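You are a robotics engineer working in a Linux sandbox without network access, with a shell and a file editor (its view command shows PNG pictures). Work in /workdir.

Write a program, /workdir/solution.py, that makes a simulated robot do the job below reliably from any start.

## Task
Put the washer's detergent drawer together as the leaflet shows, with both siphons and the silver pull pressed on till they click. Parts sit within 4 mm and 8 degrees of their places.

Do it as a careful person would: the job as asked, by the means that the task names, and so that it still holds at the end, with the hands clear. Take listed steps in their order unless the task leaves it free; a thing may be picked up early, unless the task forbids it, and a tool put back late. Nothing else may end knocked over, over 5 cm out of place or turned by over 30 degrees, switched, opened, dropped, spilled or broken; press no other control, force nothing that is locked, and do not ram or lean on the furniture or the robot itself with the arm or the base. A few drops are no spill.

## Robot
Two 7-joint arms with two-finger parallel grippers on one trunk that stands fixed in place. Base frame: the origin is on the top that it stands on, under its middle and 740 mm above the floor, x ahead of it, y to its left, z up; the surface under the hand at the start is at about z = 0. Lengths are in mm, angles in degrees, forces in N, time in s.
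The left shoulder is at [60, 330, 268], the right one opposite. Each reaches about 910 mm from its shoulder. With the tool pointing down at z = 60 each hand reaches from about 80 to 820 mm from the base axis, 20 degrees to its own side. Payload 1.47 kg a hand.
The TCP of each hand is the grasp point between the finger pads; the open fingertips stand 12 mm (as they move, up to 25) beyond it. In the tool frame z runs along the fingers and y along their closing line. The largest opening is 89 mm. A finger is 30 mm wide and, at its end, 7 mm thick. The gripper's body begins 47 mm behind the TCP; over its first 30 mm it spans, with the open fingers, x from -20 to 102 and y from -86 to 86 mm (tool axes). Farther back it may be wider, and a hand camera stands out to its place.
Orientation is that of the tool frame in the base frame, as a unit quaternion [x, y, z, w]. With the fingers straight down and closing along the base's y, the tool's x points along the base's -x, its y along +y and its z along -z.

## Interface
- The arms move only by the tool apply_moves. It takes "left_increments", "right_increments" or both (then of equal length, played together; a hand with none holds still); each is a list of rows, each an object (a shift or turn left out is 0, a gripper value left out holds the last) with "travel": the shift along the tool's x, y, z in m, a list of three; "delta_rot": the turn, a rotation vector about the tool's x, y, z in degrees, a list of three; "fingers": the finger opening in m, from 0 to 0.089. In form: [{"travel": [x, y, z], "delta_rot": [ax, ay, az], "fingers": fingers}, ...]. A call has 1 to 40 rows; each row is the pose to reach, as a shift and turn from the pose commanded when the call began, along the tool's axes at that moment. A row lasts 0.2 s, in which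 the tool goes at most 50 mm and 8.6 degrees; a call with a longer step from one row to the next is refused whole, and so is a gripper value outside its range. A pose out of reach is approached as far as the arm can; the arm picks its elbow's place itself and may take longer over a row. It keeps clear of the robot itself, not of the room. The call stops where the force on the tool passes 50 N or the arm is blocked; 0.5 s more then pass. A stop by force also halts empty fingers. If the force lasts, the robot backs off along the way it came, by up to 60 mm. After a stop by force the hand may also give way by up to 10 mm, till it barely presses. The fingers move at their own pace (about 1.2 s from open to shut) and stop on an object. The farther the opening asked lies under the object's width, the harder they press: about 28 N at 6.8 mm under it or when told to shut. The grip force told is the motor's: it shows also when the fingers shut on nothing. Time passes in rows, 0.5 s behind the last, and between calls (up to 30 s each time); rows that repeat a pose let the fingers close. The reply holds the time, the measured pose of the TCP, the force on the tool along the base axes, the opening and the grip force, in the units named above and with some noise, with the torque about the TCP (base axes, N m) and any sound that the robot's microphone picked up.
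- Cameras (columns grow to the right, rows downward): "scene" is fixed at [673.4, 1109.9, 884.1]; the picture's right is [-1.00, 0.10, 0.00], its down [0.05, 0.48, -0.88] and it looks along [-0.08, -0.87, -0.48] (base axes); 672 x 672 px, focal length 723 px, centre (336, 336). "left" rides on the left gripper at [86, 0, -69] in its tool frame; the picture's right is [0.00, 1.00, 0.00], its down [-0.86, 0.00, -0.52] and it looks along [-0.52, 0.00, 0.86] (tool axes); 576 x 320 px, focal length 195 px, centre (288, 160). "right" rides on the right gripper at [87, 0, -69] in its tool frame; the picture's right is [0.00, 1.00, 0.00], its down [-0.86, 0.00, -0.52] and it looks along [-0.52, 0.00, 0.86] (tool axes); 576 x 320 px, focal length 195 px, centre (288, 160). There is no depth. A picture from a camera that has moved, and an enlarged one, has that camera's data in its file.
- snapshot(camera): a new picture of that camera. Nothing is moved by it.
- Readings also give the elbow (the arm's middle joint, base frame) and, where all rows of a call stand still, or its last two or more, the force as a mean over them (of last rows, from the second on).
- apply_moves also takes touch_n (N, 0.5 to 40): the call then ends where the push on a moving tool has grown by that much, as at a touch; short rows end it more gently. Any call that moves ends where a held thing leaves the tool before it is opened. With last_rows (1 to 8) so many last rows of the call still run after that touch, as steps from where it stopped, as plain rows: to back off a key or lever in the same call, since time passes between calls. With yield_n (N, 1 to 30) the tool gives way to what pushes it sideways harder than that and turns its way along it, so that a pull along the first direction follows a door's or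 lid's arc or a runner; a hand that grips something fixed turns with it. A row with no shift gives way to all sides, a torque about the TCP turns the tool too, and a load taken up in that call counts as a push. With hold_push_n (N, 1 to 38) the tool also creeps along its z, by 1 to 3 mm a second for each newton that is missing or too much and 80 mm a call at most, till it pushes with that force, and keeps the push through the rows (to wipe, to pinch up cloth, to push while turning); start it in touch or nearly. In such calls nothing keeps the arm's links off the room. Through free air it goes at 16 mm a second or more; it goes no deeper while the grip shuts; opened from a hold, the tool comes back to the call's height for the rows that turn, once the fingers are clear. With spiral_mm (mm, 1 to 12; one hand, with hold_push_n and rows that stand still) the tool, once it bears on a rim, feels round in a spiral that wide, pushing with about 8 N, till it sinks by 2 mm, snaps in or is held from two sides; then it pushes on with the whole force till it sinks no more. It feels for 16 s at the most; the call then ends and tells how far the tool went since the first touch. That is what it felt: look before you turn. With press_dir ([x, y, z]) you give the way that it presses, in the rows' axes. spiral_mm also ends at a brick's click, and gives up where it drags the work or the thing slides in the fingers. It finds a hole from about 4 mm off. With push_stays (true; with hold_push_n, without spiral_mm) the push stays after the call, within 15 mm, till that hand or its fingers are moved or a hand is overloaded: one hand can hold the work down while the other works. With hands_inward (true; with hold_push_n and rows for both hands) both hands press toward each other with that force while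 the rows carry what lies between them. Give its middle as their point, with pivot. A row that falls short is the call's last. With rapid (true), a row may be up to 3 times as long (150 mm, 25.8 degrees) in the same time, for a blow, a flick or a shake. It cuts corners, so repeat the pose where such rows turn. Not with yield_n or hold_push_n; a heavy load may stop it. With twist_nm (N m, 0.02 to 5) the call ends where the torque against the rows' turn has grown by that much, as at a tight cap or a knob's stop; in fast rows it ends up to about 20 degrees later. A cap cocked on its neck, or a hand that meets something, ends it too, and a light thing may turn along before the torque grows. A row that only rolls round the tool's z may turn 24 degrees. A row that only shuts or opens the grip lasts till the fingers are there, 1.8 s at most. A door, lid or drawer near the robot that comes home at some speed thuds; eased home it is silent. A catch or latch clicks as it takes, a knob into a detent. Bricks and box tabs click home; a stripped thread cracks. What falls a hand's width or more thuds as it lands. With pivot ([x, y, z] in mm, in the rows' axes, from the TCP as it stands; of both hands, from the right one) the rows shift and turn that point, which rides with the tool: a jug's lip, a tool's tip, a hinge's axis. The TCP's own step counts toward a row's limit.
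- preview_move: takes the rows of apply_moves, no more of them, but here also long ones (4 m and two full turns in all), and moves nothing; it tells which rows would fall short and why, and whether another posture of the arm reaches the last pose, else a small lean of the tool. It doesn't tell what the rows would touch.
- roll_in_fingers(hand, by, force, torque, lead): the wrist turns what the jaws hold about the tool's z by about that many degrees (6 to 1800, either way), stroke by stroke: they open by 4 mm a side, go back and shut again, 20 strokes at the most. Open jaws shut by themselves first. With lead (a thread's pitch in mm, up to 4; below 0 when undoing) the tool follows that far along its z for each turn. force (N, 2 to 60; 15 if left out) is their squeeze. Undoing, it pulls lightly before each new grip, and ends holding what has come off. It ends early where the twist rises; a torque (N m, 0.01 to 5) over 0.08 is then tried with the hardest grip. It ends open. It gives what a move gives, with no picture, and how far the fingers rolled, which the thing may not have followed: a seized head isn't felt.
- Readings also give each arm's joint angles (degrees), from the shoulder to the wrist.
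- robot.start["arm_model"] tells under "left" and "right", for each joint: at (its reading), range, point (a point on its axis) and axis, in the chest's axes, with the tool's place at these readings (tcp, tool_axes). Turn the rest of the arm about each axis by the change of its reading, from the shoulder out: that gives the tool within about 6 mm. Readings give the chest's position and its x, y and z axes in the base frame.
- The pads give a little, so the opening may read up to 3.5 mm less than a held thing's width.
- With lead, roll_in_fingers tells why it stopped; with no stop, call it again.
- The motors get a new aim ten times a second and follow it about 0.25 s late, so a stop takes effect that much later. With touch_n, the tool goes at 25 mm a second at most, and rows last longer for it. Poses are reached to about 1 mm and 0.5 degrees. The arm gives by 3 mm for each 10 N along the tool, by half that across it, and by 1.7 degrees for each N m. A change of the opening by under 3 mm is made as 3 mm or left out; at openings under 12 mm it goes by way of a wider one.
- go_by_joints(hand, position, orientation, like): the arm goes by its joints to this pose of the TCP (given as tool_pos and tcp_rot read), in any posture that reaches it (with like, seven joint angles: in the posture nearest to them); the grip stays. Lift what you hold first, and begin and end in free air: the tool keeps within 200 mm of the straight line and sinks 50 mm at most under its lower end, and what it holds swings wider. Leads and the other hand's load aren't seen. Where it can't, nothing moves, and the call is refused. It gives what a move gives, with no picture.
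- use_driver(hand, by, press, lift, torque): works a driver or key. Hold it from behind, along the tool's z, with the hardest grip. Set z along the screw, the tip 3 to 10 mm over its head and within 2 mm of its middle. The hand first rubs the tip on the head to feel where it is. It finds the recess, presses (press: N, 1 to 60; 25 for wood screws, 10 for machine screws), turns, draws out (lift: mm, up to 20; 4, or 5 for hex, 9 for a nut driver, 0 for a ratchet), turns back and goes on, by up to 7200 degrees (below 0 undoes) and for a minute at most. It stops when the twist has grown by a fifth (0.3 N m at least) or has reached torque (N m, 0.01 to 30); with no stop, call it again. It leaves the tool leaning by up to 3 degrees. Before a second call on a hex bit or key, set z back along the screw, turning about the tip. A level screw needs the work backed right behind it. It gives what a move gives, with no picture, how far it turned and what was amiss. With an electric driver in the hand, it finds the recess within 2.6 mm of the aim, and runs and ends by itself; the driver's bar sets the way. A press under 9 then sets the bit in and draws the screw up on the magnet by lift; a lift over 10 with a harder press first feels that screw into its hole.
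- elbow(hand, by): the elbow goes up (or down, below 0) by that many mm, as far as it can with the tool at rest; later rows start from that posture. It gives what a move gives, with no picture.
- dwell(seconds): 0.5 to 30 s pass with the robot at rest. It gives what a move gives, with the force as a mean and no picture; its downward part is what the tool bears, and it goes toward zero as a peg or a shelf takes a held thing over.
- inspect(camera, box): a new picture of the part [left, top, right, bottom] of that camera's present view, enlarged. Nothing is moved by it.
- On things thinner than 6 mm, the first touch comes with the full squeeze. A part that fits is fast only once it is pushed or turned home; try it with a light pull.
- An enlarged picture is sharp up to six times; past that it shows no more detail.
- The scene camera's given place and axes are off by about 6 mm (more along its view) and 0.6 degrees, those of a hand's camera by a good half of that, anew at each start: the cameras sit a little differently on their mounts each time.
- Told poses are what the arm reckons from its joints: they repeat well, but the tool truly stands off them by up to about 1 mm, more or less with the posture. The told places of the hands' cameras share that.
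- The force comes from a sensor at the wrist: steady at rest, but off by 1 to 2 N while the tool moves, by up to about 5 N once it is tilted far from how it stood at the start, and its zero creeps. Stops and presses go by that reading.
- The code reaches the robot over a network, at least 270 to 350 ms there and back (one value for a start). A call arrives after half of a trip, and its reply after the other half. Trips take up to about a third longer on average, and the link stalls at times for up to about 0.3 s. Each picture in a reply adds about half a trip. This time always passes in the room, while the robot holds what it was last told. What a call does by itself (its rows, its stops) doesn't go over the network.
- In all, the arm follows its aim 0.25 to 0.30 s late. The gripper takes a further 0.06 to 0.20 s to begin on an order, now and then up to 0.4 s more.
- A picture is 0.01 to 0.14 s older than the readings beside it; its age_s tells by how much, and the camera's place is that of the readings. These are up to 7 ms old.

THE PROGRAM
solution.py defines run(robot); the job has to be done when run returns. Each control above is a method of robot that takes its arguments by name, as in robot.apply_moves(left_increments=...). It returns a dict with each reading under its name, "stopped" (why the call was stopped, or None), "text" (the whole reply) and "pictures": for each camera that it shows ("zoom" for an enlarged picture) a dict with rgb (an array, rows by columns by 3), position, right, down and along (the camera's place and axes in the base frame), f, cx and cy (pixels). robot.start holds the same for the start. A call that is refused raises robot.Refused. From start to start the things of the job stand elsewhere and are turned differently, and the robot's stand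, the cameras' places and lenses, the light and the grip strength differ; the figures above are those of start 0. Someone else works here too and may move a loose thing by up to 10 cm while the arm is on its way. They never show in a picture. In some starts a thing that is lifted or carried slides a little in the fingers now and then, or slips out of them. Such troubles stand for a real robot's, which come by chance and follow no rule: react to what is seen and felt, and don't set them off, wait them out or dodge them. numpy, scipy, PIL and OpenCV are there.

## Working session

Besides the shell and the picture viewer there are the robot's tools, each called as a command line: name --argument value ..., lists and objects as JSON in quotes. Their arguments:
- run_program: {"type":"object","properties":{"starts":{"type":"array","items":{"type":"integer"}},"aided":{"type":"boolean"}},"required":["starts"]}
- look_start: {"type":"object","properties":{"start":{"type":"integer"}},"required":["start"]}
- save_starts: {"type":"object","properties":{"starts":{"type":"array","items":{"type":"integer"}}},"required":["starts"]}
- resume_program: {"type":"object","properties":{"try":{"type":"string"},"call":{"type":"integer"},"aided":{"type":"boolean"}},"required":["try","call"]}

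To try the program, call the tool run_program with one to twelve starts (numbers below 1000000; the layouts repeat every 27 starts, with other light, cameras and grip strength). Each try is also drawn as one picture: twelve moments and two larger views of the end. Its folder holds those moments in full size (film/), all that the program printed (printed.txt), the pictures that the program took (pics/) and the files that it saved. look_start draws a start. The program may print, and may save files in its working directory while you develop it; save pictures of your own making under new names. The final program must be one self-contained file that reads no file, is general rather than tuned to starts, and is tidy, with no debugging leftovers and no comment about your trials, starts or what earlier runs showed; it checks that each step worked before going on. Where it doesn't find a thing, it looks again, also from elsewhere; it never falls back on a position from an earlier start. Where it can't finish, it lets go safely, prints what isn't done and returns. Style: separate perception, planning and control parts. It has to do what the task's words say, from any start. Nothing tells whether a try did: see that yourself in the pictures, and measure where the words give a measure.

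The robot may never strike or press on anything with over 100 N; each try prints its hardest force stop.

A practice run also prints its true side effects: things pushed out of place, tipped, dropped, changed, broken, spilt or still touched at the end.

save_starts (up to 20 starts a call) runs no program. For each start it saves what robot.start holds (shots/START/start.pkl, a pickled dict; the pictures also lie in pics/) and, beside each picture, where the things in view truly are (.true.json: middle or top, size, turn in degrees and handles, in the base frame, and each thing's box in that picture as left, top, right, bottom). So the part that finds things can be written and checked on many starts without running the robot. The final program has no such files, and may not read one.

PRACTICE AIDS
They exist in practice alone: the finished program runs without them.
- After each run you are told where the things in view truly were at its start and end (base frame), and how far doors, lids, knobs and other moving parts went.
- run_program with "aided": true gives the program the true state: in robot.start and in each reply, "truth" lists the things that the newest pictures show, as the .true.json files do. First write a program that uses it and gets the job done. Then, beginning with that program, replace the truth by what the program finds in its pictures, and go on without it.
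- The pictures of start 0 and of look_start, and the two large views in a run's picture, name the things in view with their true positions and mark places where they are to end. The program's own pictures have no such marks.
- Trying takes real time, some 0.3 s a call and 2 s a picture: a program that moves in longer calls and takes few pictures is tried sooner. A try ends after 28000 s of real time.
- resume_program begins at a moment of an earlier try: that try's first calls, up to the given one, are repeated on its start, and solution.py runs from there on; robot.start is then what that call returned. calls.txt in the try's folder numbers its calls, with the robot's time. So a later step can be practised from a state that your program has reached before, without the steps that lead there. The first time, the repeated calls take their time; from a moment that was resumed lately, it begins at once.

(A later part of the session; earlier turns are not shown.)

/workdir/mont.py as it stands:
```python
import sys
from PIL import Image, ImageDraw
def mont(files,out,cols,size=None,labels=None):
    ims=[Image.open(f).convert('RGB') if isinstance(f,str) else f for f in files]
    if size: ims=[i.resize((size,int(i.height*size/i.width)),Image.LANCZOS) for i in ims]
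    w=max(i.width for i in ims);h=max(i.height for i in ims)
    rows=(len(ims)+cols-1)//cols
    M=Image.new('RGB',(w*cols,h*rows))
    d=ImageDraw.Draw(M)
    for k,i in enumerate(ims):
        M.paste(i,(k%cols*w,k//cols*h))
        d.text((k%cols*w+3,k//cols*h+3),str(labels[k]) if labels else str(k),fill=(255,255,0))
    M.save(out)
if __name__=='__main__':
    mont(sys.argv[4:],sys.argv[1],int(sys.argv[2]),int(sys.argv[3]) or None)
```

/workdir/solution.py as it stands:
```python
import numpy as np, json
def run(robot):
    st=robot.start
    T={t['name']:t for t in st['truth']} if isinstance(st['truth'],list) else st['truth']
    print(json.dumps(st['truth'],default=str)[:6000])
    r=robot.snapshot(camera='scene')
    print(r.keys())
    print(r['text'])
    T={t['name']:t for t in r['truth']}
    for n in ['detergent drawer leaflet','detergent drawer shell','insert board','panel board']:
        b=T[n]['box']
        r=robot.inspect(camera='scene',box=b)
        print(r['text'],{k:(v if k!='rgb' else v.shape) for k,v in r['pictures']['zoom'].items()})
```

View /workdir/pics/m.png

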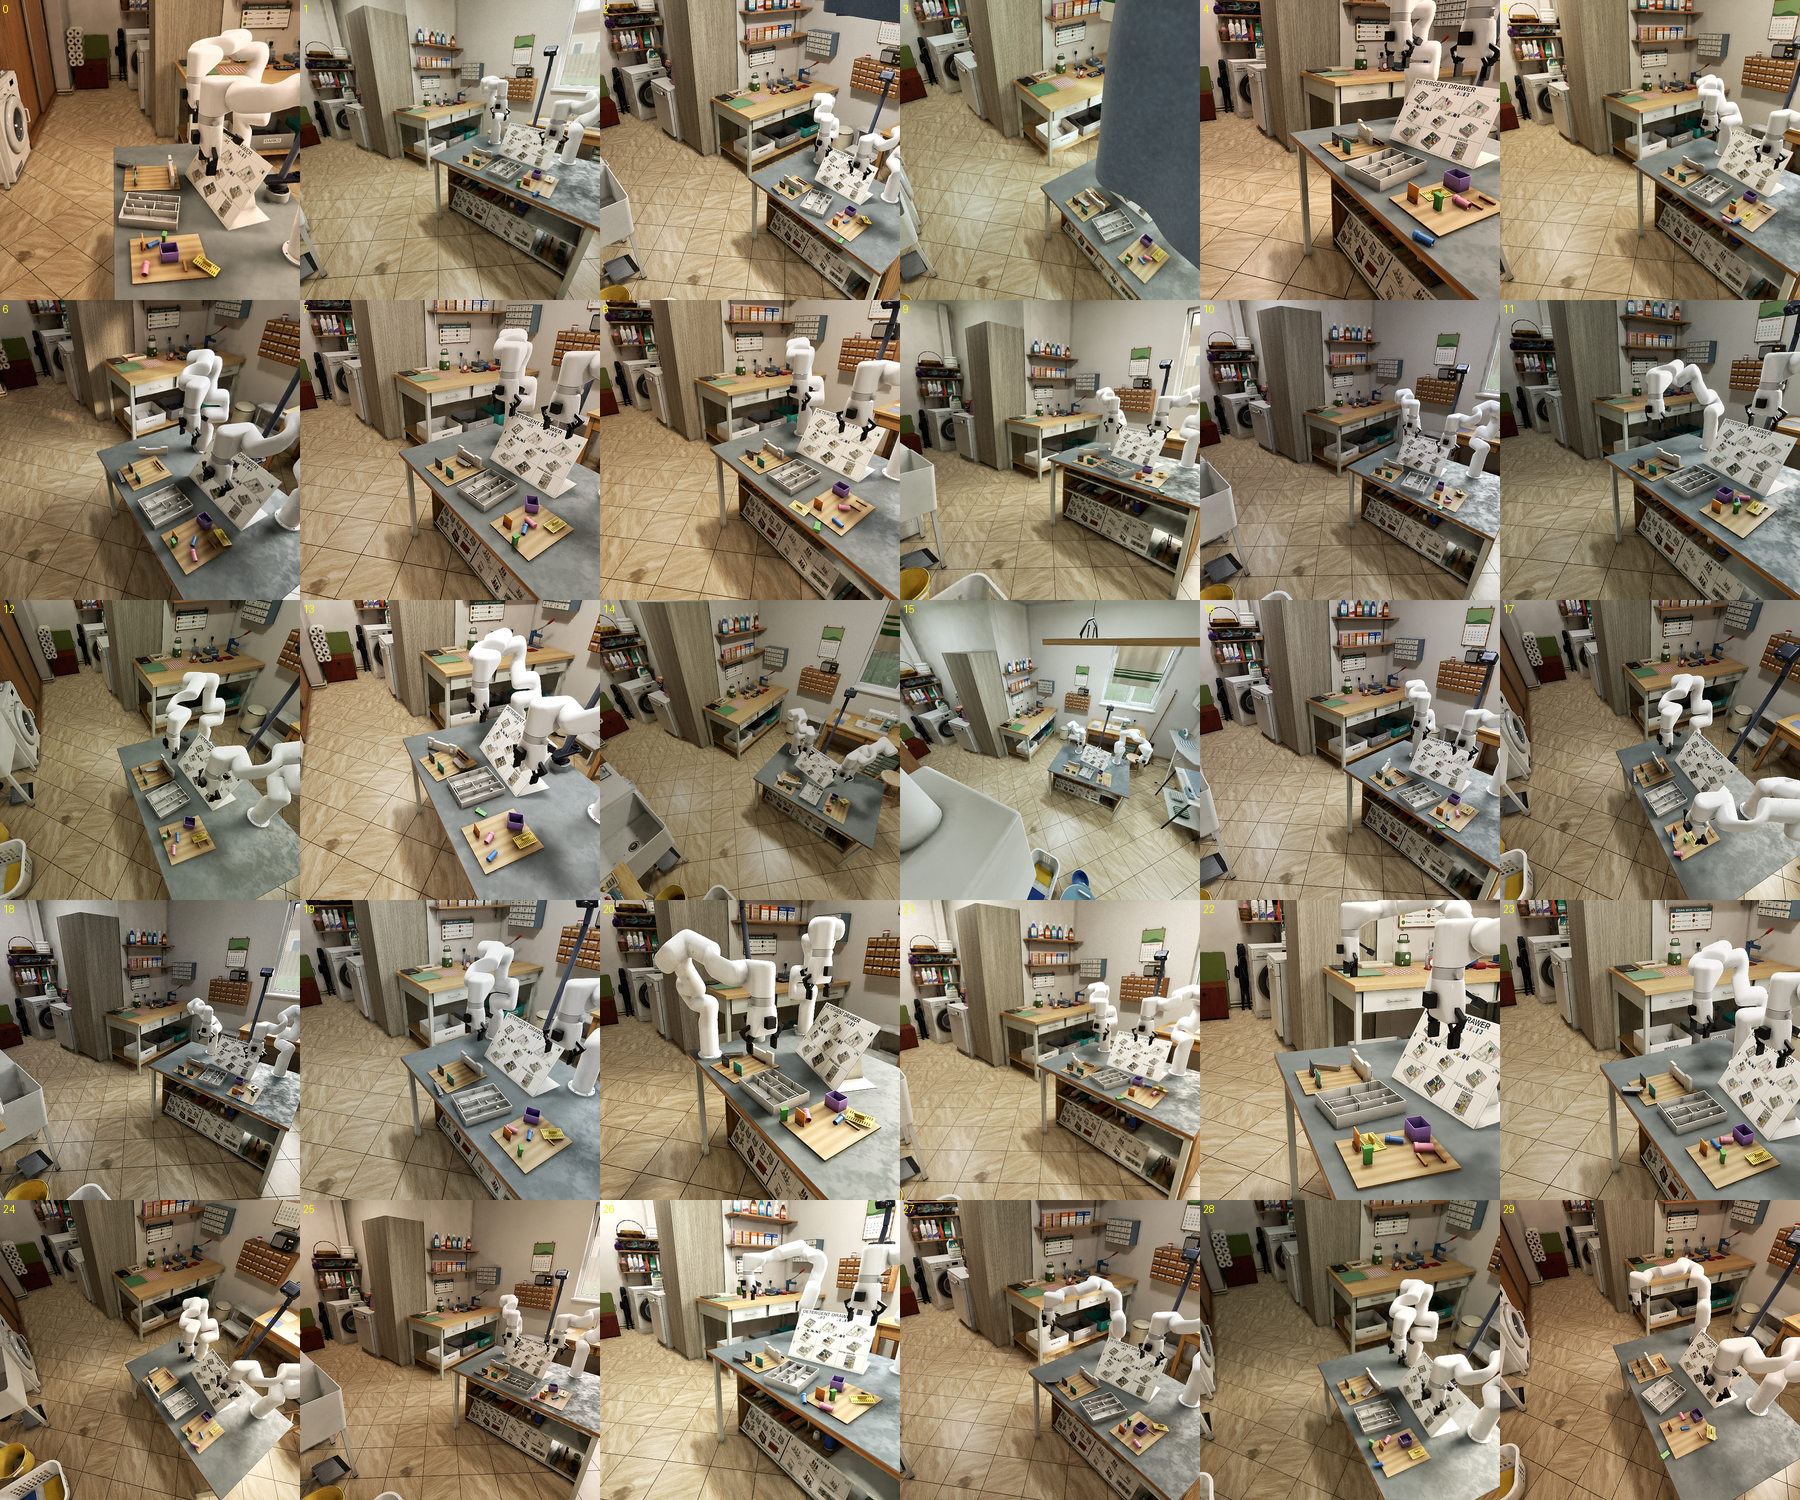

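run_program --starts '[1]' --aided true

```text
start 1: the program crashed; ended at 1 s after 1 calls; force stops 0; side effects: none; picture: runs/004_start1/film.png
truly, at the start (base frame, mm): detergent drawer shell middle [542.0, 7.0, 20.0], turned 86.0 degrees; teal flap middle [604.0, -199.0, 35.0], turned 92.0 degrees; dark sieve middle [607.0, -299.0, 35.0], turned 92.0 degrees; orange flap middle [615.0, 195.0, 35.0], turned 90.0 degrees; gel cup middle [481.0, 216.0, 32.0], turned -180.0 degrees; slotted cover middle [455.0, 295.0, 27.0], turned 90.0 degrees; release catch middle [657.0, 159.0, 32.0], turned -53.0 degrees; drawer front panel middle [432.0, -255.0, 43.0], turned 92.0 degrees; blue siphon middle [671.0, 273.0, 14.0], turned -55.0 degrees; pink siphon middle [562.0, 166.0, 20.0], turned -49.0 degrees; silver drawer pull middle [507.0, -195.0, 19.0], turned -147.0 degrees; insert board middle [530.0, 245.0, 11.0], turned 90.0 degrees; detergent drawer leaflet middle [212.0, 45.0, 133.0], turned 85.0 degrees; panel board middle [531.0, -252.0, 11.0], turned 92.0 degrees
truly, at the end (base frame, mm): detergent drawer shell middle [542.0, 7.0, 20.0], turned 86.0 degrees; teal flap middle [604.0, -199.0, 35.0], turned 92.0 degrees; dark sieve middle [607.0, -299.0, 35.0], turned 92.0 degrees; orange flap middle [615.0, 195.0, 35.0], turned 90.0 degrees; gel cup middle [481.0, 216.0, 32.0], turned -180.0 degrees; slotted cover middle [455.0, 295.0, 27.0], turned 90.0 degrees; release catch middle [657.0, 159.0, 32.0], turned -53.0 degrees; drawer front panel middle [432.0, -255.0, 43.0], turned 92.0 degrees; blue siphon middle [671.0, 273.0, 14.0], turned -55.0 degrees; pink siphon middle [562.0, 166.0, 20.0], turned -49.0 degrees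; silver drawer pull middle [507.0, -195.0, 19.0], turned -147.0 degrees; insert board middle [530.0, 245.0, 11.0], turned 90.0 degrees; detergent drawer leaflet middle [212.0, 45.0, 133.0], turned 85.0 degrees; panel board middle [531.0, -252.0, 11.0], turned 92.0 degrees
[{"name": "detergent drawer shell", "centre": [542.0, 7.0, 20.0], "size": [170.0, 230.0, 40.0], "yaw": 86.0, "tilt": 0, "foot_top_z": [0.0, 40.0]}, {"name": "teal flap", "centre": [604.0, -199.0, 35.0], "size": [62.0, 4.0, 53.0], "yaw": 92.0, "tilt": 0, "foot_top_z": [8.0, 61.0]}, {"name": "dark sieve", "centre": [607.0, -299.0, 35.0], "size": [62.0, 4.0, 53.0], "yaw": 92.0, "tilt": 0, "foot_top_z": [8.0, 61.0]}, {"name": "orange flap", "centre": [615.0, 195.0, 35.0], "size": [42.0, 4.0, 53.0], "yaw": 90.0, "tilt": 0, "foot_top_z": [8.0, 61.0]}, {"name": "gel cup", "centre": [481.0, 216.0, 32.0], "size": [61.0, 50.0, 48.0], "yaw": -180.0, "tilt": 0, "foot_top_z": [8.0, 56.0]}, {"name": "slotted cover", "centre": [455.0, 295.0, 27.0], "size": [49.0, 85.0, 22.0], "yaw": 90.0, "tilt": 0, "foot_top_z": [16.0, 38.0]}, {"name": "release catch", "centre": [657.0, 159.0, 32.0], "size": [26.0, 16.0, 48.0], "yaw": -53.0, "tilt": 0, "foot_top_z": [8.0, 56.0]}, {"name": "drawer front panel", "centre": [432.0, -255.0, 43.0], "size": [190.0, 22.0, 70.0], "yaw": 92.0, "tilt": 0, "foot_top_z": [8.0, 78.0]}, {"name": "blue siphon", "centre": [671.0, 273.0, 14.0], "size": [21.0, 21.0, 48.0], "yaw": -55.0, "tilt": 75, "foot_top_z": [-4.0, 33.0]}, {"name": "pink siphon", "centre": [562.0, 166.0, 20.0], "size": [25.0, 25.0, 48.0], "yaw": -49.0, "tilt": 87, "foot_top_z": [2.0, 37.0]}, {"name": "silver drawer pull", "centre": [507.0, -195.0, 19.0], "size": [98.0, 32.0, 22.0], "yaw": -147.0, "tilt": 0, "foot_top_z": [8.0, 30.0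]}, {"name": "insert board", "centre": [530.0, 245.0, 11.0], "size": [200.0, 260.0, 22.0], "yaw": 90.0, "tilt": 0, "foot_top_z": [0.0, 22.0]}, {"name": "detergent drawer leaflet", "centre": [212.0, 45.0, 133.0], "size": [420.0, 193.0, 265.0], "yaw": 85.0, "tilt": 0, "foot_top_z": [0.0, 265.0]}, {"name": "panel board", "centre": [531.0, -252.0, 11.0], "size": [210.0, 260.0, 22.0], "yaw": 92.0, "tilt": 0, "foot_top_z": [0.0, 22.0]}]
dict_keys(['stopped', 'text', 'taken', 'truth', 'pictures'])
taken
Traceback (most recent call last):
  File "solution.py", line 11, in run
    b=T[n]['box']
      ~~~~^^^^^^^
KeyError: 'box'
```

run_program --starts '[1]' --aided true

```text
start 1: the program crashed; ended at 8 s after 6 calls; force stops 0; side effects: none; picture: runs/005_start1/film.png
truly, at the start (base frame, mm): detergent drawer shell middle [542.0, 7.0, 20.0], turned 86.0 degrees; teal flap middle [604.0, -199.0, 35.0], turned 92.0 degrees; dark sieve middle [607.0, -299.0, 35.0], turned 92.0 degrees; orange flap middle [615.0, 195.0, 35.0], turned 90.0 degrees; gel cup middle [481.0, 216.0, 32.0], turned -180.0 degrees; slotted cover middle [455.0, 295.0, 27.0], turned 90.0 degrees; release catch middle [657.0, 159.0, 32.0], turned -53.0 degrees; drawer front panel middle [432.0, -255.0, 43.0], turned 92.0 degrees; blue siphon middle [671.0, 273.0, 14.0], turned -55.0 degrees; pink siphon middle [562.0, 166.0, 20.0], turned -49.0 degrees; silver drawer pull middle [507.0, -195.0, 19.0], turned -147.0 degrees; insert board middle [530.0, 245.0, 11.0], turned 90.0 degrees; detergent drawer leaflet middle [212.0, 45.0, 133.0], turned 85.0 degrees; panel board middle [531.0, -252.0, 11.0], turned 92.0 degrees
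truly, at the end (base frame, mm): detergent drawer shell middle [542.0, 7.0, 20.0], turned 86.0 degrees; teal flap middle [604.0, -199.0, 35.0], turned 92.0 degrees; dark sieve middle [607.0, -299.0, 35.0], turned 92.0 degrees; orange flap middle [615.0, 195.0, 35.0], turned 90.0 degrees; gel cup middle [481.0, 216.0, 32.0], turned -180.0 degrees; slotted cover middle [455.0, 295.0, 27.0], turned 90.0 degrees; release catch middle [657.0, 159.0, 32.0], turned -53.0 degrees; drawer front panel middle [432.0, -255.0, 43.0], turned 92.0 degrees; blue siphon middle [671.0, 273.0, 14.0], turned -55.0 degrees; pink siphon middle [562.0, 166.0, 20.0], turned -49.0 degrees; silver drawer pull middle [507.0, -195.0, 19.0], turned -147.0 degrees; insert board middle [530.0, 245.0, 11.0], turned 90.0 degrees; detergent drawer leaflet middle [212.0, 45.0, 133.0], turned 85.0 degrees; panel board middle [531.0, -252.0, 11.0], turned 92.0 degrees
94, -0.002, 0.0]
left_wrist_force: [-0.3, -0.1, 0.4]
left_wrist_torque: [0.03, -0.05, 0.0]
left_width: 88.8
left_gripper_force: 0.1
left_joint angles: [164.3, -89.3, -40.3, 92.8, -85.4, 139.4, -175.2]
left_elbow: [351.1, 376.9, 310.9]
left hand out of reach, approached as far as the arm can: row 3 (row 3: joint 7 at its end (1 is at the shoulder); short by 0.0 mm and 8.0 degrees)
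right_tool_pos: [353.5, -168.2, 344.8]
right_tcp_rot: [0.0, 1.0, 0.0, 0.0]
right_wrist_force: [-0.1, -0.2, 0.2]
right_wrist_torque: [0.03, -0.02, 0.0]
right_width: 88.8
right_gripper_force: 0.1
right_joint angles: [62.7, -31.4, -24.9, 123.5, -12.7, 85.6, -137.8]
right_elbow: [27.9, -440.0, 543.1]
left joints allow a turn about the tool's z of: [0.0, -360.0]
chest position: [-0.1, -0.0, 267.9]
chest axes: [[1.0, -0.0001, 0.0], [0.0001, 1.0, 0.0], [0.0, 0.0, 1.0]]
time: 6.6
left_tool_pos: [479.8, 100.6, 329.1]
left_tcp_rot: [0.608, 0.794, -0.001, 0.0]
left_wrist_force: [-0.3, -0.5, 0.2]
left_wrist_torque: [0.07, -0.04, 0.0]
left_width: 88.8
left_gripper_force: 0.0
left_joint angles: [164.3, -89.2, -40.5, 92.7, -85.4, 139.3, -175.3]
left_elbow: [351.0, 376.2, 312.0]
left hand out of reach, approached as far as the arm can: row 1 (row 1: joint 7 at its end (1 is at the shoulder); short by 0.0 mm and 8.0 degrees)
right_tool_pos: [353.5, -167.7, 344.6]
right_tcp_rot: [0.0, 1.0, -0.001, 0.0]
right_wrist_force: [-0.1, 0.0, 0.0]
right_wrist_torque: [0.0, -0.02, 0.0]
right_width: 88.8
right_gripper_force: 0.2
right_joint angles: [62.8, -31.3, -24.8, 123.5, -12.7, 85.5, -137.8]
right_elbow: [29.1, -439.0, 543.0]
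left joints allow a turn about the tool's z of: [0.0, -360.0]
chest position: [-0.1, -0.0, 267.9]
chest axes: [[1.0, 0.0, 0.0], [0.0, 1.0, 0.0], [0.0, 0.0, 1.0]]
[ 86.47516312 103.05370753]
Traceback (most recent call last):
  File "solution.py", line 50, in run
    z=b.zoom('left',[u[0]-130,u[1]-90,u[0]+130,u[1]+70],'l1')
  File "solution.py", line 26, in zoom
    r=s.r.inspect(camera=h,box=[int(v) for v in box]); z=r['pictures']['zoom']
Refused: -43 is not a number from 0 to 576
```

```bash
cd /workdir; sed -i 's/r=s.r.inspect(camera=h,box=\[int(v) for v in box\])/r=s.r.inspect(camera=h,box=[int(v) for v in (box if h=="scene" else np.clip(box,0,[576,320,576,320]))])/' base.py; cat base.py > solution.py; cat >> solution.py <<'E'
def run(robot):
    b=B(robot)
    T={t['name']:t for t in robot.start['truth']}
    r=b.move('left',[480,150,330],DOWN)
    print(r['text'], r.keys())
    for a in (90,175):
        r=b.move('left',[440,25,300],Rz(a)@DOWN)
        print(r['text'])
    r=b.move('left',[420,25,280],Rz(175)@DOWN@Ry(-20))
    print(r['text'])
    c=b.snap('left','l0')
    L=T['detergent drawer leaflet']
    u=proj(c,L['centre']); print(u)
    z=b.zoom('left',[u[0]-130,u[1]-90,u[0]+130,u[1]+70],'l1')
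    print({k:(v if k!='rgb' else v.shape) for k,v in z.items()})
    z=b.zoom('left',[u[0]-48,u[1]-48,u[0]+48,u[1]+48],'l2')
    print({k:(v if k!='rgb' else v.shape) for k,v in z.items()})
    z=b.zoom('left',[0,0,576,320],'l3')
    print({k:(v if k!='rgb' else v.shape) for k,v in z.items()})
E
```

```text
(no output)
```

run_program --starts '[1]' --aided true

```text
start 1: the program ran to its end; ended at 12 s after 8 calls; force stops 0; side effects: none; picture: runs/006_start1/film.png
truly, at the start (base frame, mm): detergent drawer shell middle [542.0, 7.0, 20.0], turned 86.0 degrees; teal flap middle [604.0, -199.0, 35.0], turned 92.0 degrees; dark sieve middle [607.0, -299.0, 35.0], turned 92.0 degrees; orange flap middle [615.0, 195.0, 35.0], turned 90.0 degrees; gel cup middle [481.0, 216.0, 32.0], turned -180.0 degrees; slotted cover middle [455.0, 295.0, 27.0], turned 90.0 degrees; release catch middle [657.0, 159.0, 32.0], turned -53.0 degrees; drawer front panel middle [432.0, -255.0, 43.0], turned 92.0 degrees; blue siphon middle [671.0, 273.0, 14.0], turned -55.0 degrees; pink siphon middle [562.0, 166.0, 20.0], turned -49.0 degrees; silver drawer pull middle [507.0, -195.0, 19.0], turned -147.0 degrees; insert board middle [530.0, 245.0, 11.0], turned 90.0 degrees; detergent drawer leaflet middle [212.0, 45.0, 133.0], turned 85.0 degrees; panel board middle [531.0, -252.0, 11.0], turned 92.0 degrees
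truly, at the end (base frame, mm): detergent drawer shell middle [542.0, 7.0, 20.0], turned 86.0 degrees; teal flap middle [604.0, -199.0, 35.0], turned 92.0 degrees; dark sieve middle [607.0, -299.0, 35.0], turned 92.0 degrees; orange flap middle [615.0, 195.0, 35.0], turned 90.0 degrees; gel cup middle [481.0, 216.0, 32.0], turned -180.0 degrees; slotted cover middle [455.0, 295.0, 27.0], turned 90.0 degrees; release catch middle [657.0, 159.0, 32.0], turned -53.0 degrees; drawer front panel middle [432.0, -255.0, 43.0], turned 92.0 degrees; blue siphon middle [671.0, 273.0, 14.0], turned -55.0 degrees; pink siphon middle [562.0, 166.0, 20.0], turned -49.0 degrees; silver drawer pull middle [507.0, -195.0, 19.0], turned -147.0 degrees; detergent drawer leaflet middle [212.0, 45.0, 133.0], turned 85.0 degrees; insert board middle [530.0, 245.0, 11.0], turned 90.0 degrees; panel board middle [531.0, -252.0, 11.0], turned 92.0 degrees
s allow a turn about the tool's z of: [120.0, -270.0]
chest position: [-0.1, -0.0, 267.9]
chest axes: [[1.0, 0.0, 0.0], [0.0, 1.0, 0.0], [0.0, 0.0, 1.0]]
time: 7.9
left_tool_pos: [440.3, 25.8, 299.6]
left_tcp_rot: [0.999, -0.048, -0.001, 0.001]
left_wrist_force: [-0.2, -0.4, -0.5]
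left_wrist_torque: [0.05, -0.04, 0.0]
left_width: 88.8
left_gripper_force: 0.0
left_joint angles: [86.1, 2.2, -48.4, 103.4, 1.9, 75.1, 31.8]
left_elbow: [102.1, 287.1, 558.9]
right_tool_pos: [353.5, -168.0, 344.8]
right_tcp_rot: [0.0, 1.0, -0.001, 0.0]
right_wrist_force: [0.1, -0.2, -0.1]
right_wrist_torque: [0.03, 0.01, 0.0]
right_width: 88.8
right_gripper_force: 0.0
right_joint angles: [62.8, -31.3, -24.9, 123.5, -12.7, 85.6, -137.8]
right_elbow: [28.2, -439.0, 543.1]
left joints allow a turn about the tool's z of: [200.0, -180.0]
chest position: [-0.1, -0.0, 267.9]
chest axes: [[1.0, 0.0, 0.0], [0.0, 1.0, 0.0], [0.0, 0.0, 1.0]]
time: 9.3
left_tool_pos: [419.9, 23.8, 280.6]
left_tcp_rot: [0.984, -0.044, -0.173, -0.007]
left_wrist_force: [0.2, -0.5, -0.7]
left_wrist_torque: [0.09, 0.06, -0.02]
left_width: 88.8
left_gripper_force: 0.0
left_joint angles: [74.5, 18.7, -47.5, 89.4, 21.0, 96.7, 20.3]
left_elbow: [131.1, 217.0, 534.1]
right_tool_pos: [353.5, -168.0, 344.8]
right_tcp_rot: [0.0, 1.0, -0.001, 0.0]
right_wrist_force: [0.0, 0.0, 0.0]
right_wrist_torque: [0.01, 0.01, 0.0]
right_width: 88.8
right_gripper_force: 0.0
right_joint angles: [62.8, -31.3, -24.8, 123.5, -12.7, 85.6, -137.8]
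right_elbow: [28.2, -439.0, 543.1]
left joints allow a turn about the tool's z of: [200.0, -180.0]
chest position: [-0.1, -0.0, 267.9]
chest axes: [[1.0, 0.0, 0.0], [0.0, 1.0, 0.0], [0.0, 0.0, 1.0]]
[286.56104318 189.92997208]
{'position': array([524.6,  14.8, 315.8]), 'right': array([-8.840e-02, -9.961e-01,  5.000e-04]), 'down': array([-0.6257,  0.056 ,  0.7781]), 'along': array([-0.775 ,  0.0686, -0.6281]), 'f': 390.8, 'cx': 292.0, 'cy': 122.0, 'age_s': 0.05, 'rgb': (320, 576, 3)}
{'position': array([524.6,  14.8, 315.8]), 'right': array([-8.840e-02, -9.961e-01,  6.000e-04]), 'down': array([-0.6258,  0.0561,  0.778 ]), 'along': array([-0.775 ,  0.0685, -0.6282]), 'f': 651.3, 'cx': 294.7, 'cy': 63.3, 'age_s': 0.036, 'rgb': (320, 576, 3)}
{'position': array([524.6,  14.8, 315.8]), 'right': array([-8.840e-02, -9.961e-01,  5.000e-04]), 'down': array([-0.6258,  0.0561,  0.778 ]), 'along': array([-0.775 ,  0.0685, -0.6282]), 'f': 195.4, 'cx': 288.0, 'cy': 160.0, 'age_s': 0.052, 'rgb': (320, 576, 3)}
```

```bash
cd /workdir; ls runs/006_start1 runs/006_start1/*/; cat runs/006_start1/calls.txt; python3 mont.py pics/m.png 2 1000 runs/006_start1/l?.png
```

```text
runs/006_start1:
calls.txt
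film
film.png
l0.pkl
l0.png
l1.pkl
l1.png
l2.pkl
l2.png
l3.pkl
l3.png
pics
printed.txt
solution.py

runs/006_start1/film/:
00_0s.png
01_0s.png
02_0s.png
03_8s.png
04_8s.png
05_8s.png
06_8s.png
07_8s.png
08_8s.png
09_12s.png
10_12s.png
11_12s.png

runs/006_start1/pics/:
000_left.json
000_left.png
000_right.json
000_right.png
000_scene.json
000_scene.png
006_left.json
006_left.png
007_zoom.json
007_zoom.png
008_zoom.json
008_zoom.png
009_zoom.json
009_zoom.png
1 1.5 s apply_moves
2 4.8 s apply_moves
3 7.9 s apply_moves
4 9.3 s apply_moves
5 9.7 s snapshot
6 10.3 s inspect
7 10.9 s inspect
8 11.6 s inspect
```

View /workdir/pics/m.png

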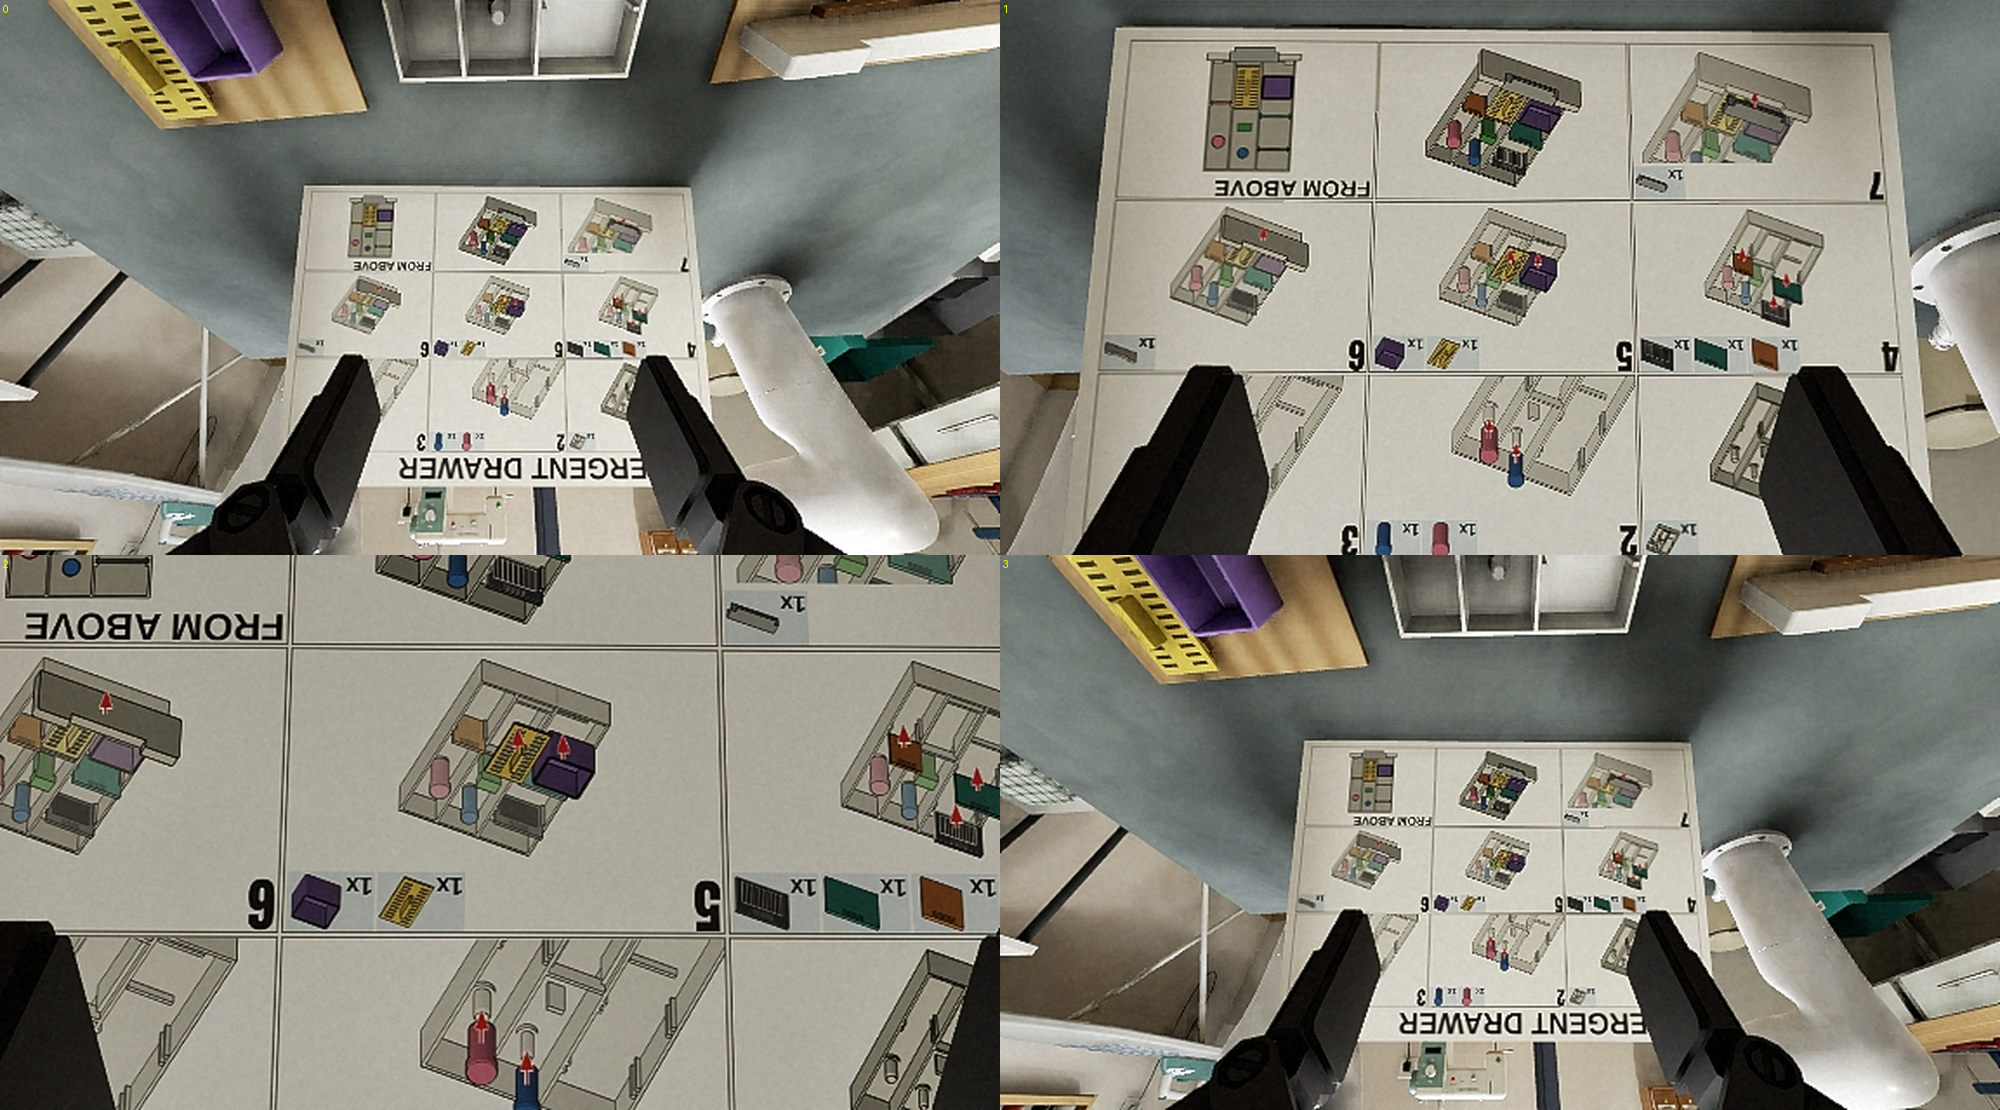

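```bash
cd /workdir; cat >> base.py <<'E'
CAM_T=np.array([86.,0,-69]); CAM_R=np.array([[0,1,0],[-.8567,0,-.516],[-.516,0,.8567]]).T
def look_pose(target,dist,az,el,):
    """tool pose whose camera looks at target; az: heading of the view, el: down angle"""
    R=Rz(az)@DOWN@Ry(-(90-el-31))
    along=R@CAM_R[:,2]
    c=np.array(target,float)-dist*along
    return c-R@CAM_T,R
def zoom_at(b,h,P,half,name):
    p,R=b.pose(h)
    Rc=R@CAM_R
    c=dict(position=p+R@CAM_T,right=Rc[:,0],down=Rc[:,1],along=Rc[:,2],f=195.4,cx=288,cy=160)
    u=proj(c,P); d=(np.array(P)-c['position'])@c['along']; hh=max(26.7,half*195.4/d)
    return b.zoom(h,[u[0]-hh*1.8,u[1]-hh,u[0]+hh*1.8,u[1]+hh],name)
E
cat base.py > solution.py; cat >> solution.py <<'E'
def run(robot):
    b=B(robot)
    T={t['name']:t for t in robot.start['truth']}
    b.move('left',[480,150,330],DOWN)
    for a in (90,175):
        r=b.move('left',[440,25,300],Rz(a)@DOWN)
    L=T['detergent drawer leaflet']
    r=b.move('left',[380,30,330],Rz(175)@DOWN@Ry(-20))
    c=b.snap('left','l0')
    ex=Rz(85)[:,0]; n=Rz(-5)[:,0]
    up=np.array([0,0,np.sin(np.radians(62))])-n*np.cos(np.radians(62))
    C=np.array(L['centre'])+n*25
    for i,v in enumerate((72,-16,-104)):
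        r=b.move('left',np.array([330,30,270])+up*v,Rz(175)@DOWN@Ry(-20))
        for j,u in enumerate((-133,0,133)):
            zoom_at(b,'left',C+ex*u+up*v,48,f'p{i}{j}')
E
```

```text
(no output)
```

run_program --starts '[1]' --aided true

```text
start 1: the program ran to its end; ended at 20 s after 17 calls; force stops 0; side effects: none; picture: runs/007_start1/film.png
truly, at the start (base frame, mm): detergent drawer shell middle [542.0, 7.0, 20.0], turned 86.0 degrees; teal flap middle [604.0, -199.0, 35.0], turned 92.0 degrees; dark sieve middle [607.0, -299.0, 35.0], turned 92.0 degrees; orange flap middle [615.0, 195.0, 35.0], turned 90.0 degrees; gel cup middle [481.0, 216.0, 32.0], turned -180.0 degrees; slotted cover middle [455.0, 295.0, 27.0], turned 90.0 degrees; release catch middle [657.0, 159.0, 32.0], turned -53.0 degrees; drawer front panel middle [432.0, -255.0, 43.0], turned 92.0 degrees; blue siphon middle [671.0, 273.0, 14.0], turned -55.0 degrees; pink siphon middle [562.0, 166.0, 20.0], turned -49.0 degrees; silver drawer pull middle [507.0, -195.0, 19.0], turned -147.0 degrees; insert board middle [530.0, 245.0, 11.0], turned 90.0 degrees; detergent drawer leaflet middle [212.0, 45.0, 133.0], turned 85.0 degrees; panel board middle [531.0, -252.0, 11.0], turned 92.0 degrees
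truly, at the end (base frame, mm): detergent drawer shell middle [542.0, 7.0, 20.0], turned 86.0 degrees; teal flap middle [604.0, -199.0, 35.0], turned 92.0 degrees; dark sieve middle [607.0, -299.0, 35.0], turned 92.0 degrees; orange flap middle [615.0, 195.0, 35.0], turned 90.0 degrees; gel cup middle [481.0, 216.0, 32.0], turned -180.0 degrees; slotted cover middle [455.0, 295.0, 27.0], turned 90.0 degrees; release catch middle [657.0, 159.0, 32.0], turned -53.0 degrees; drawer front panel middle [432.0, -255.0, 43.0], turned 92.0 degrees; blue siphon middle [671.0, 273.0, 14.0], turned -55.0 degrees; pink siphon middle [562.0, 166.0, 20.0], turned -49.0 degrees; silver drawer pull middle [507.0, -195.0, 19.0], turned -147.0 degrees; detergent drawer leaflet middle [212.0, 45.0, 133.0], turned 85.0 degrees; insert board middle [530.0, 245.0, 11.0], turned 90.0 degrees; panel board middle [531.0, -252.0, 11.0], turned 92.0 degrees
```

```bash
cd /workdir; d=$(ls -d runs/* | tail -1); echo $d; python3 - <<E
from mont import *
import glob
mont([Image.open(f).rotate(180) for f in sorted(glob.glob('$d/p??.png'))],'pics/m.png',3,660)
E
```

```text
runs/007_start1
```

View /workdir/pics/m.png

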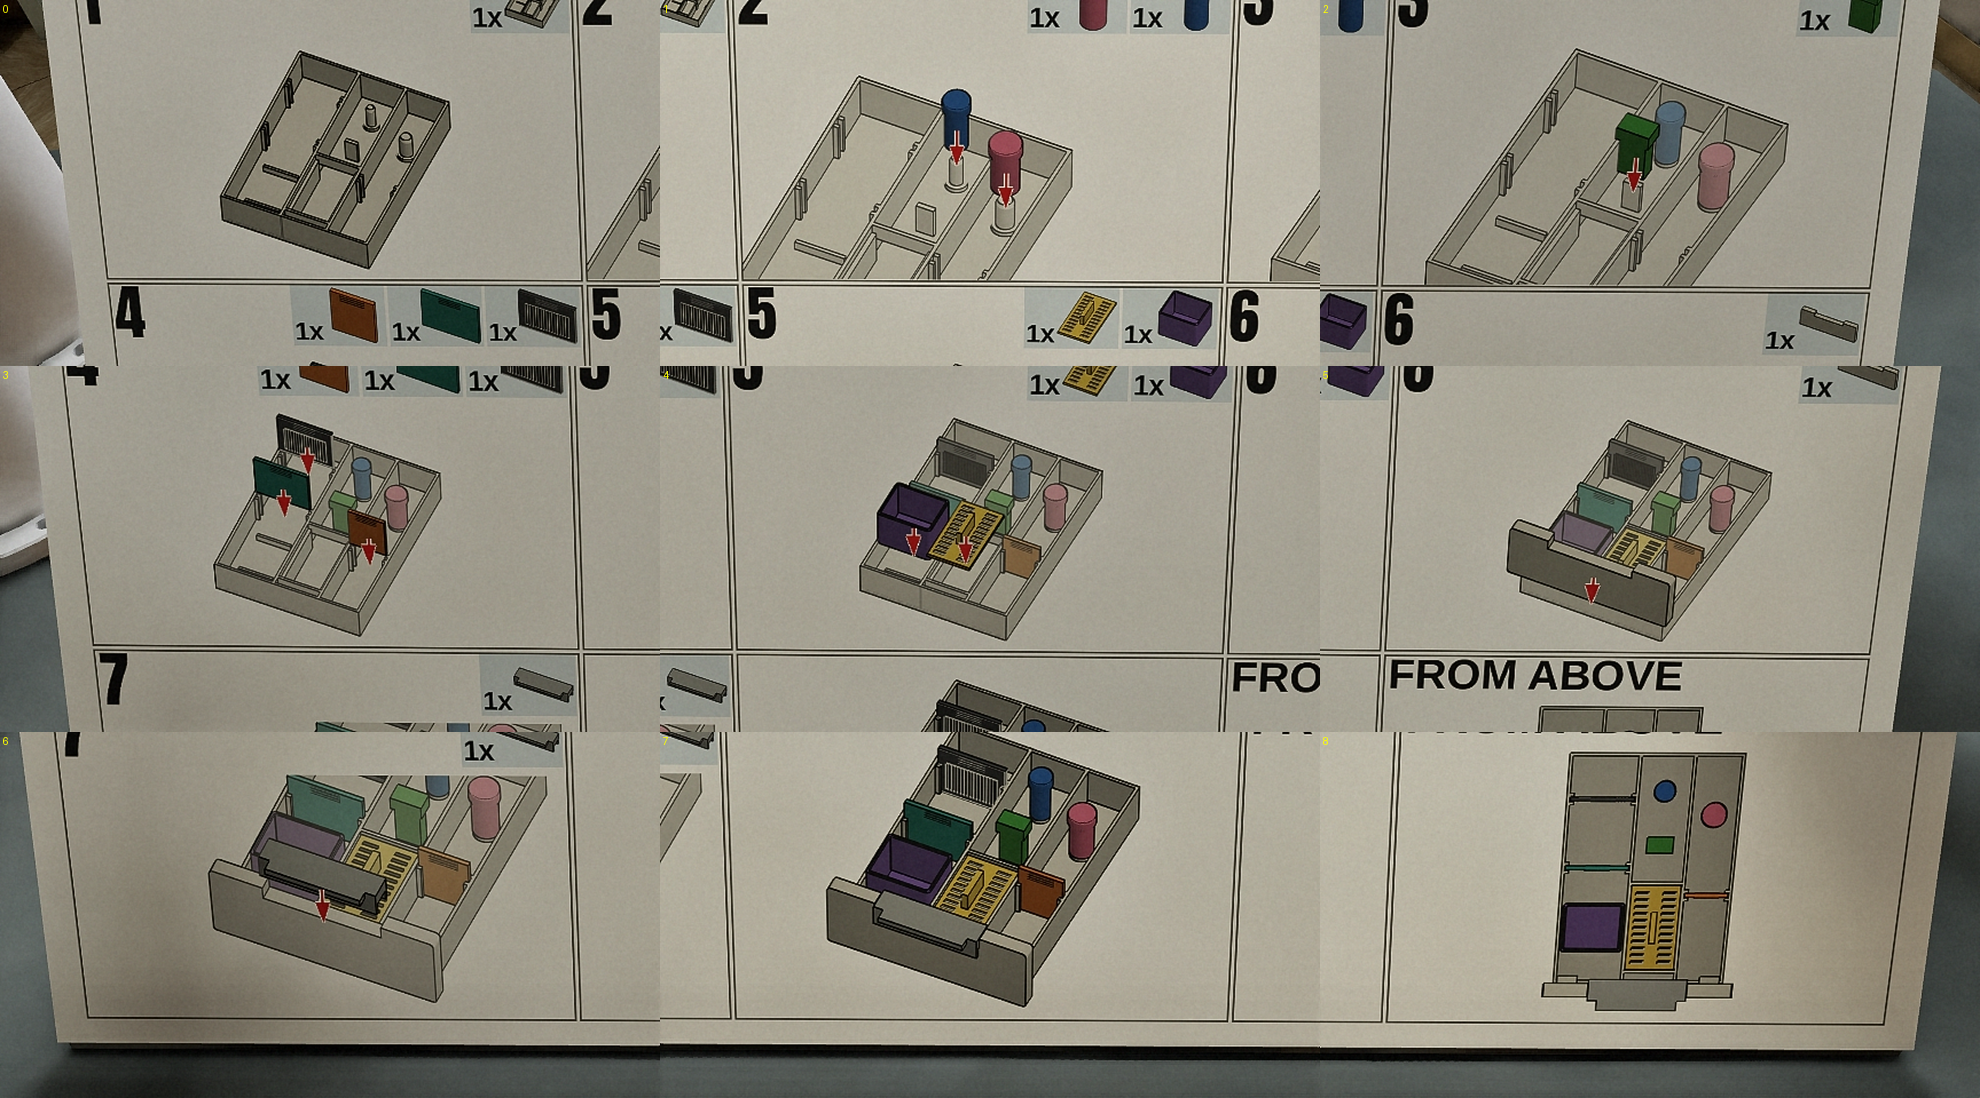

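```bash
cd /workdir; cp runs/007_start1/p22.png pics/leaf_above.png; cat base.py > solution.py; cat >> solution.py <<'E'
def run(robot):
    b=B(robot)
    T={t['name']:t for t in robot.start['truth']}
    b.move('right',[400,-350,330],DOWN)
    b.move('left',[480,150,330],DOWN)
    S=np.array(T['detergent drawer shell']['centre'])
    k=0
    for az,el in ((0,90),(0,60),(45,60),(90,90),(90,55),(135,60),(180,90),(180,55),(225,60),(270,90),(270,55)):
        p,R=look_pose(S,250,az,el)
        r=b.move('left',p,R)
        if 'reach' in r['text']: print(az,el,[l for l in r['text'].split('\n') if 'reach' in l])
        b.snap('left',f'v{k:02d}')
        for j,(u,v) in enumerate(((-40,-60),(40,-60),(-40,60),(40,60))):
            zoom_at(b,'left',S+Rz(86)@[u,v,0],60,f's{k:02d}_{j}')
        k+=1
E
```

```text
(no output)
```

run_program --starts '[1]' --aided true

```text
start 1: the program ran to its end; ended at 62 s after 68 calls; force stops 0; side effects: none; picture: runs/008_start1/film.png
truly, at the start (base frame, mm): detergent drawer shell middle [542.0, 7.0, 20.0], turned 86.0 degrees; teal flap middle [604.0, -199.0, 35.0], turned 92.0 degrees; dark sieve middle [607.0, -299.0, 35.0], turned 92.0 degrees; orange flap middle [615.0, 195.0, 35.0], turned 90.0 degrees; gel cup middle [481.0, 216.0, 32.0], turned -180.0 degrees; slotted cover middle [455.0, 295.0, 27.0], turned 90.0 degrees; release catch middle [657.0, 159.0, 32.0], turned -53.0 degrees; drawer front panel middle [432.0, -255.0, 43.0], turned 92.0 degrees; blue siphon middle [671.0, 273.0, 14.0], turned -55.0 degrees; pink siphon middle [562.0, 166.0, 20.0], turned -49.0 degrees; silver drawer pull middle [507.0, -195.0, 19.0], turned -147.0 degrees; insert board middle [530.0, 245.0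, 11.0], turned 90.0 degrees; detergent drawer leaflet middle [212.0, 45.0, 133.0], turned 85.0 degrees; panel board middle [531.0, -252.0, 11.0], turned 92.0 degrees
truly, at the end (base frame, mm): detergent drawer shell middle [542.0, 7.0, 20.0], turned 86.0 degrees; teal flap middle [604.0, -199.0, 35.0], turned 92.0 degrees; dark sieve middle [607.0, -299.0, 35.0], turned 92.0 degrees; orange flap middle [615.0, 195.0, 35.0], turned 90.0 degrees; gel cup middle [481.0, 216.0, 32.0], turned -180.0 degrees; slotted cover middle [455.0, 295.0, 27.0], turned 90.0 degrees; release catch middle [657.0, 159.0, 32.0], turned -53.0 degrees; drawer front panel middle [432.0, -255.0, 43.0], turned 92.0 degrees; blue siphon middle [671.0, 273.0, 14.0], turned -55.0 degrees; pink siphon middle [562.0, 166.0, 20.0], turned -49.0 degrees; silver drawer pull middle [507.0, -195.0, 19.0], turned -147.0 degrees; insert board middle [530.0, 245.0, 11.0], turned 90.0 degrees; detergent drawer leaflet middle [215.0, 46.0, 133.0], turned 84.0 degrees; panel board middle [531.0, -252.0, 11.0], turned 92.0 degrees
0 90 ['left hand out of reach, approached as far as the arm can: row 6 (row 6: the arm is stretched; short by 25.0 mm and 3.0 degrees)']
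```

```bash
cd /workdir; d=$(ls -d runs/* | tail -1); echo $d; python3 - <<E
from mont import *
import glob
mont(sorted(glob.glob('$d/v??.png')),'pics/m.png',3,660)
E
```

```text
runs/008_start1
```

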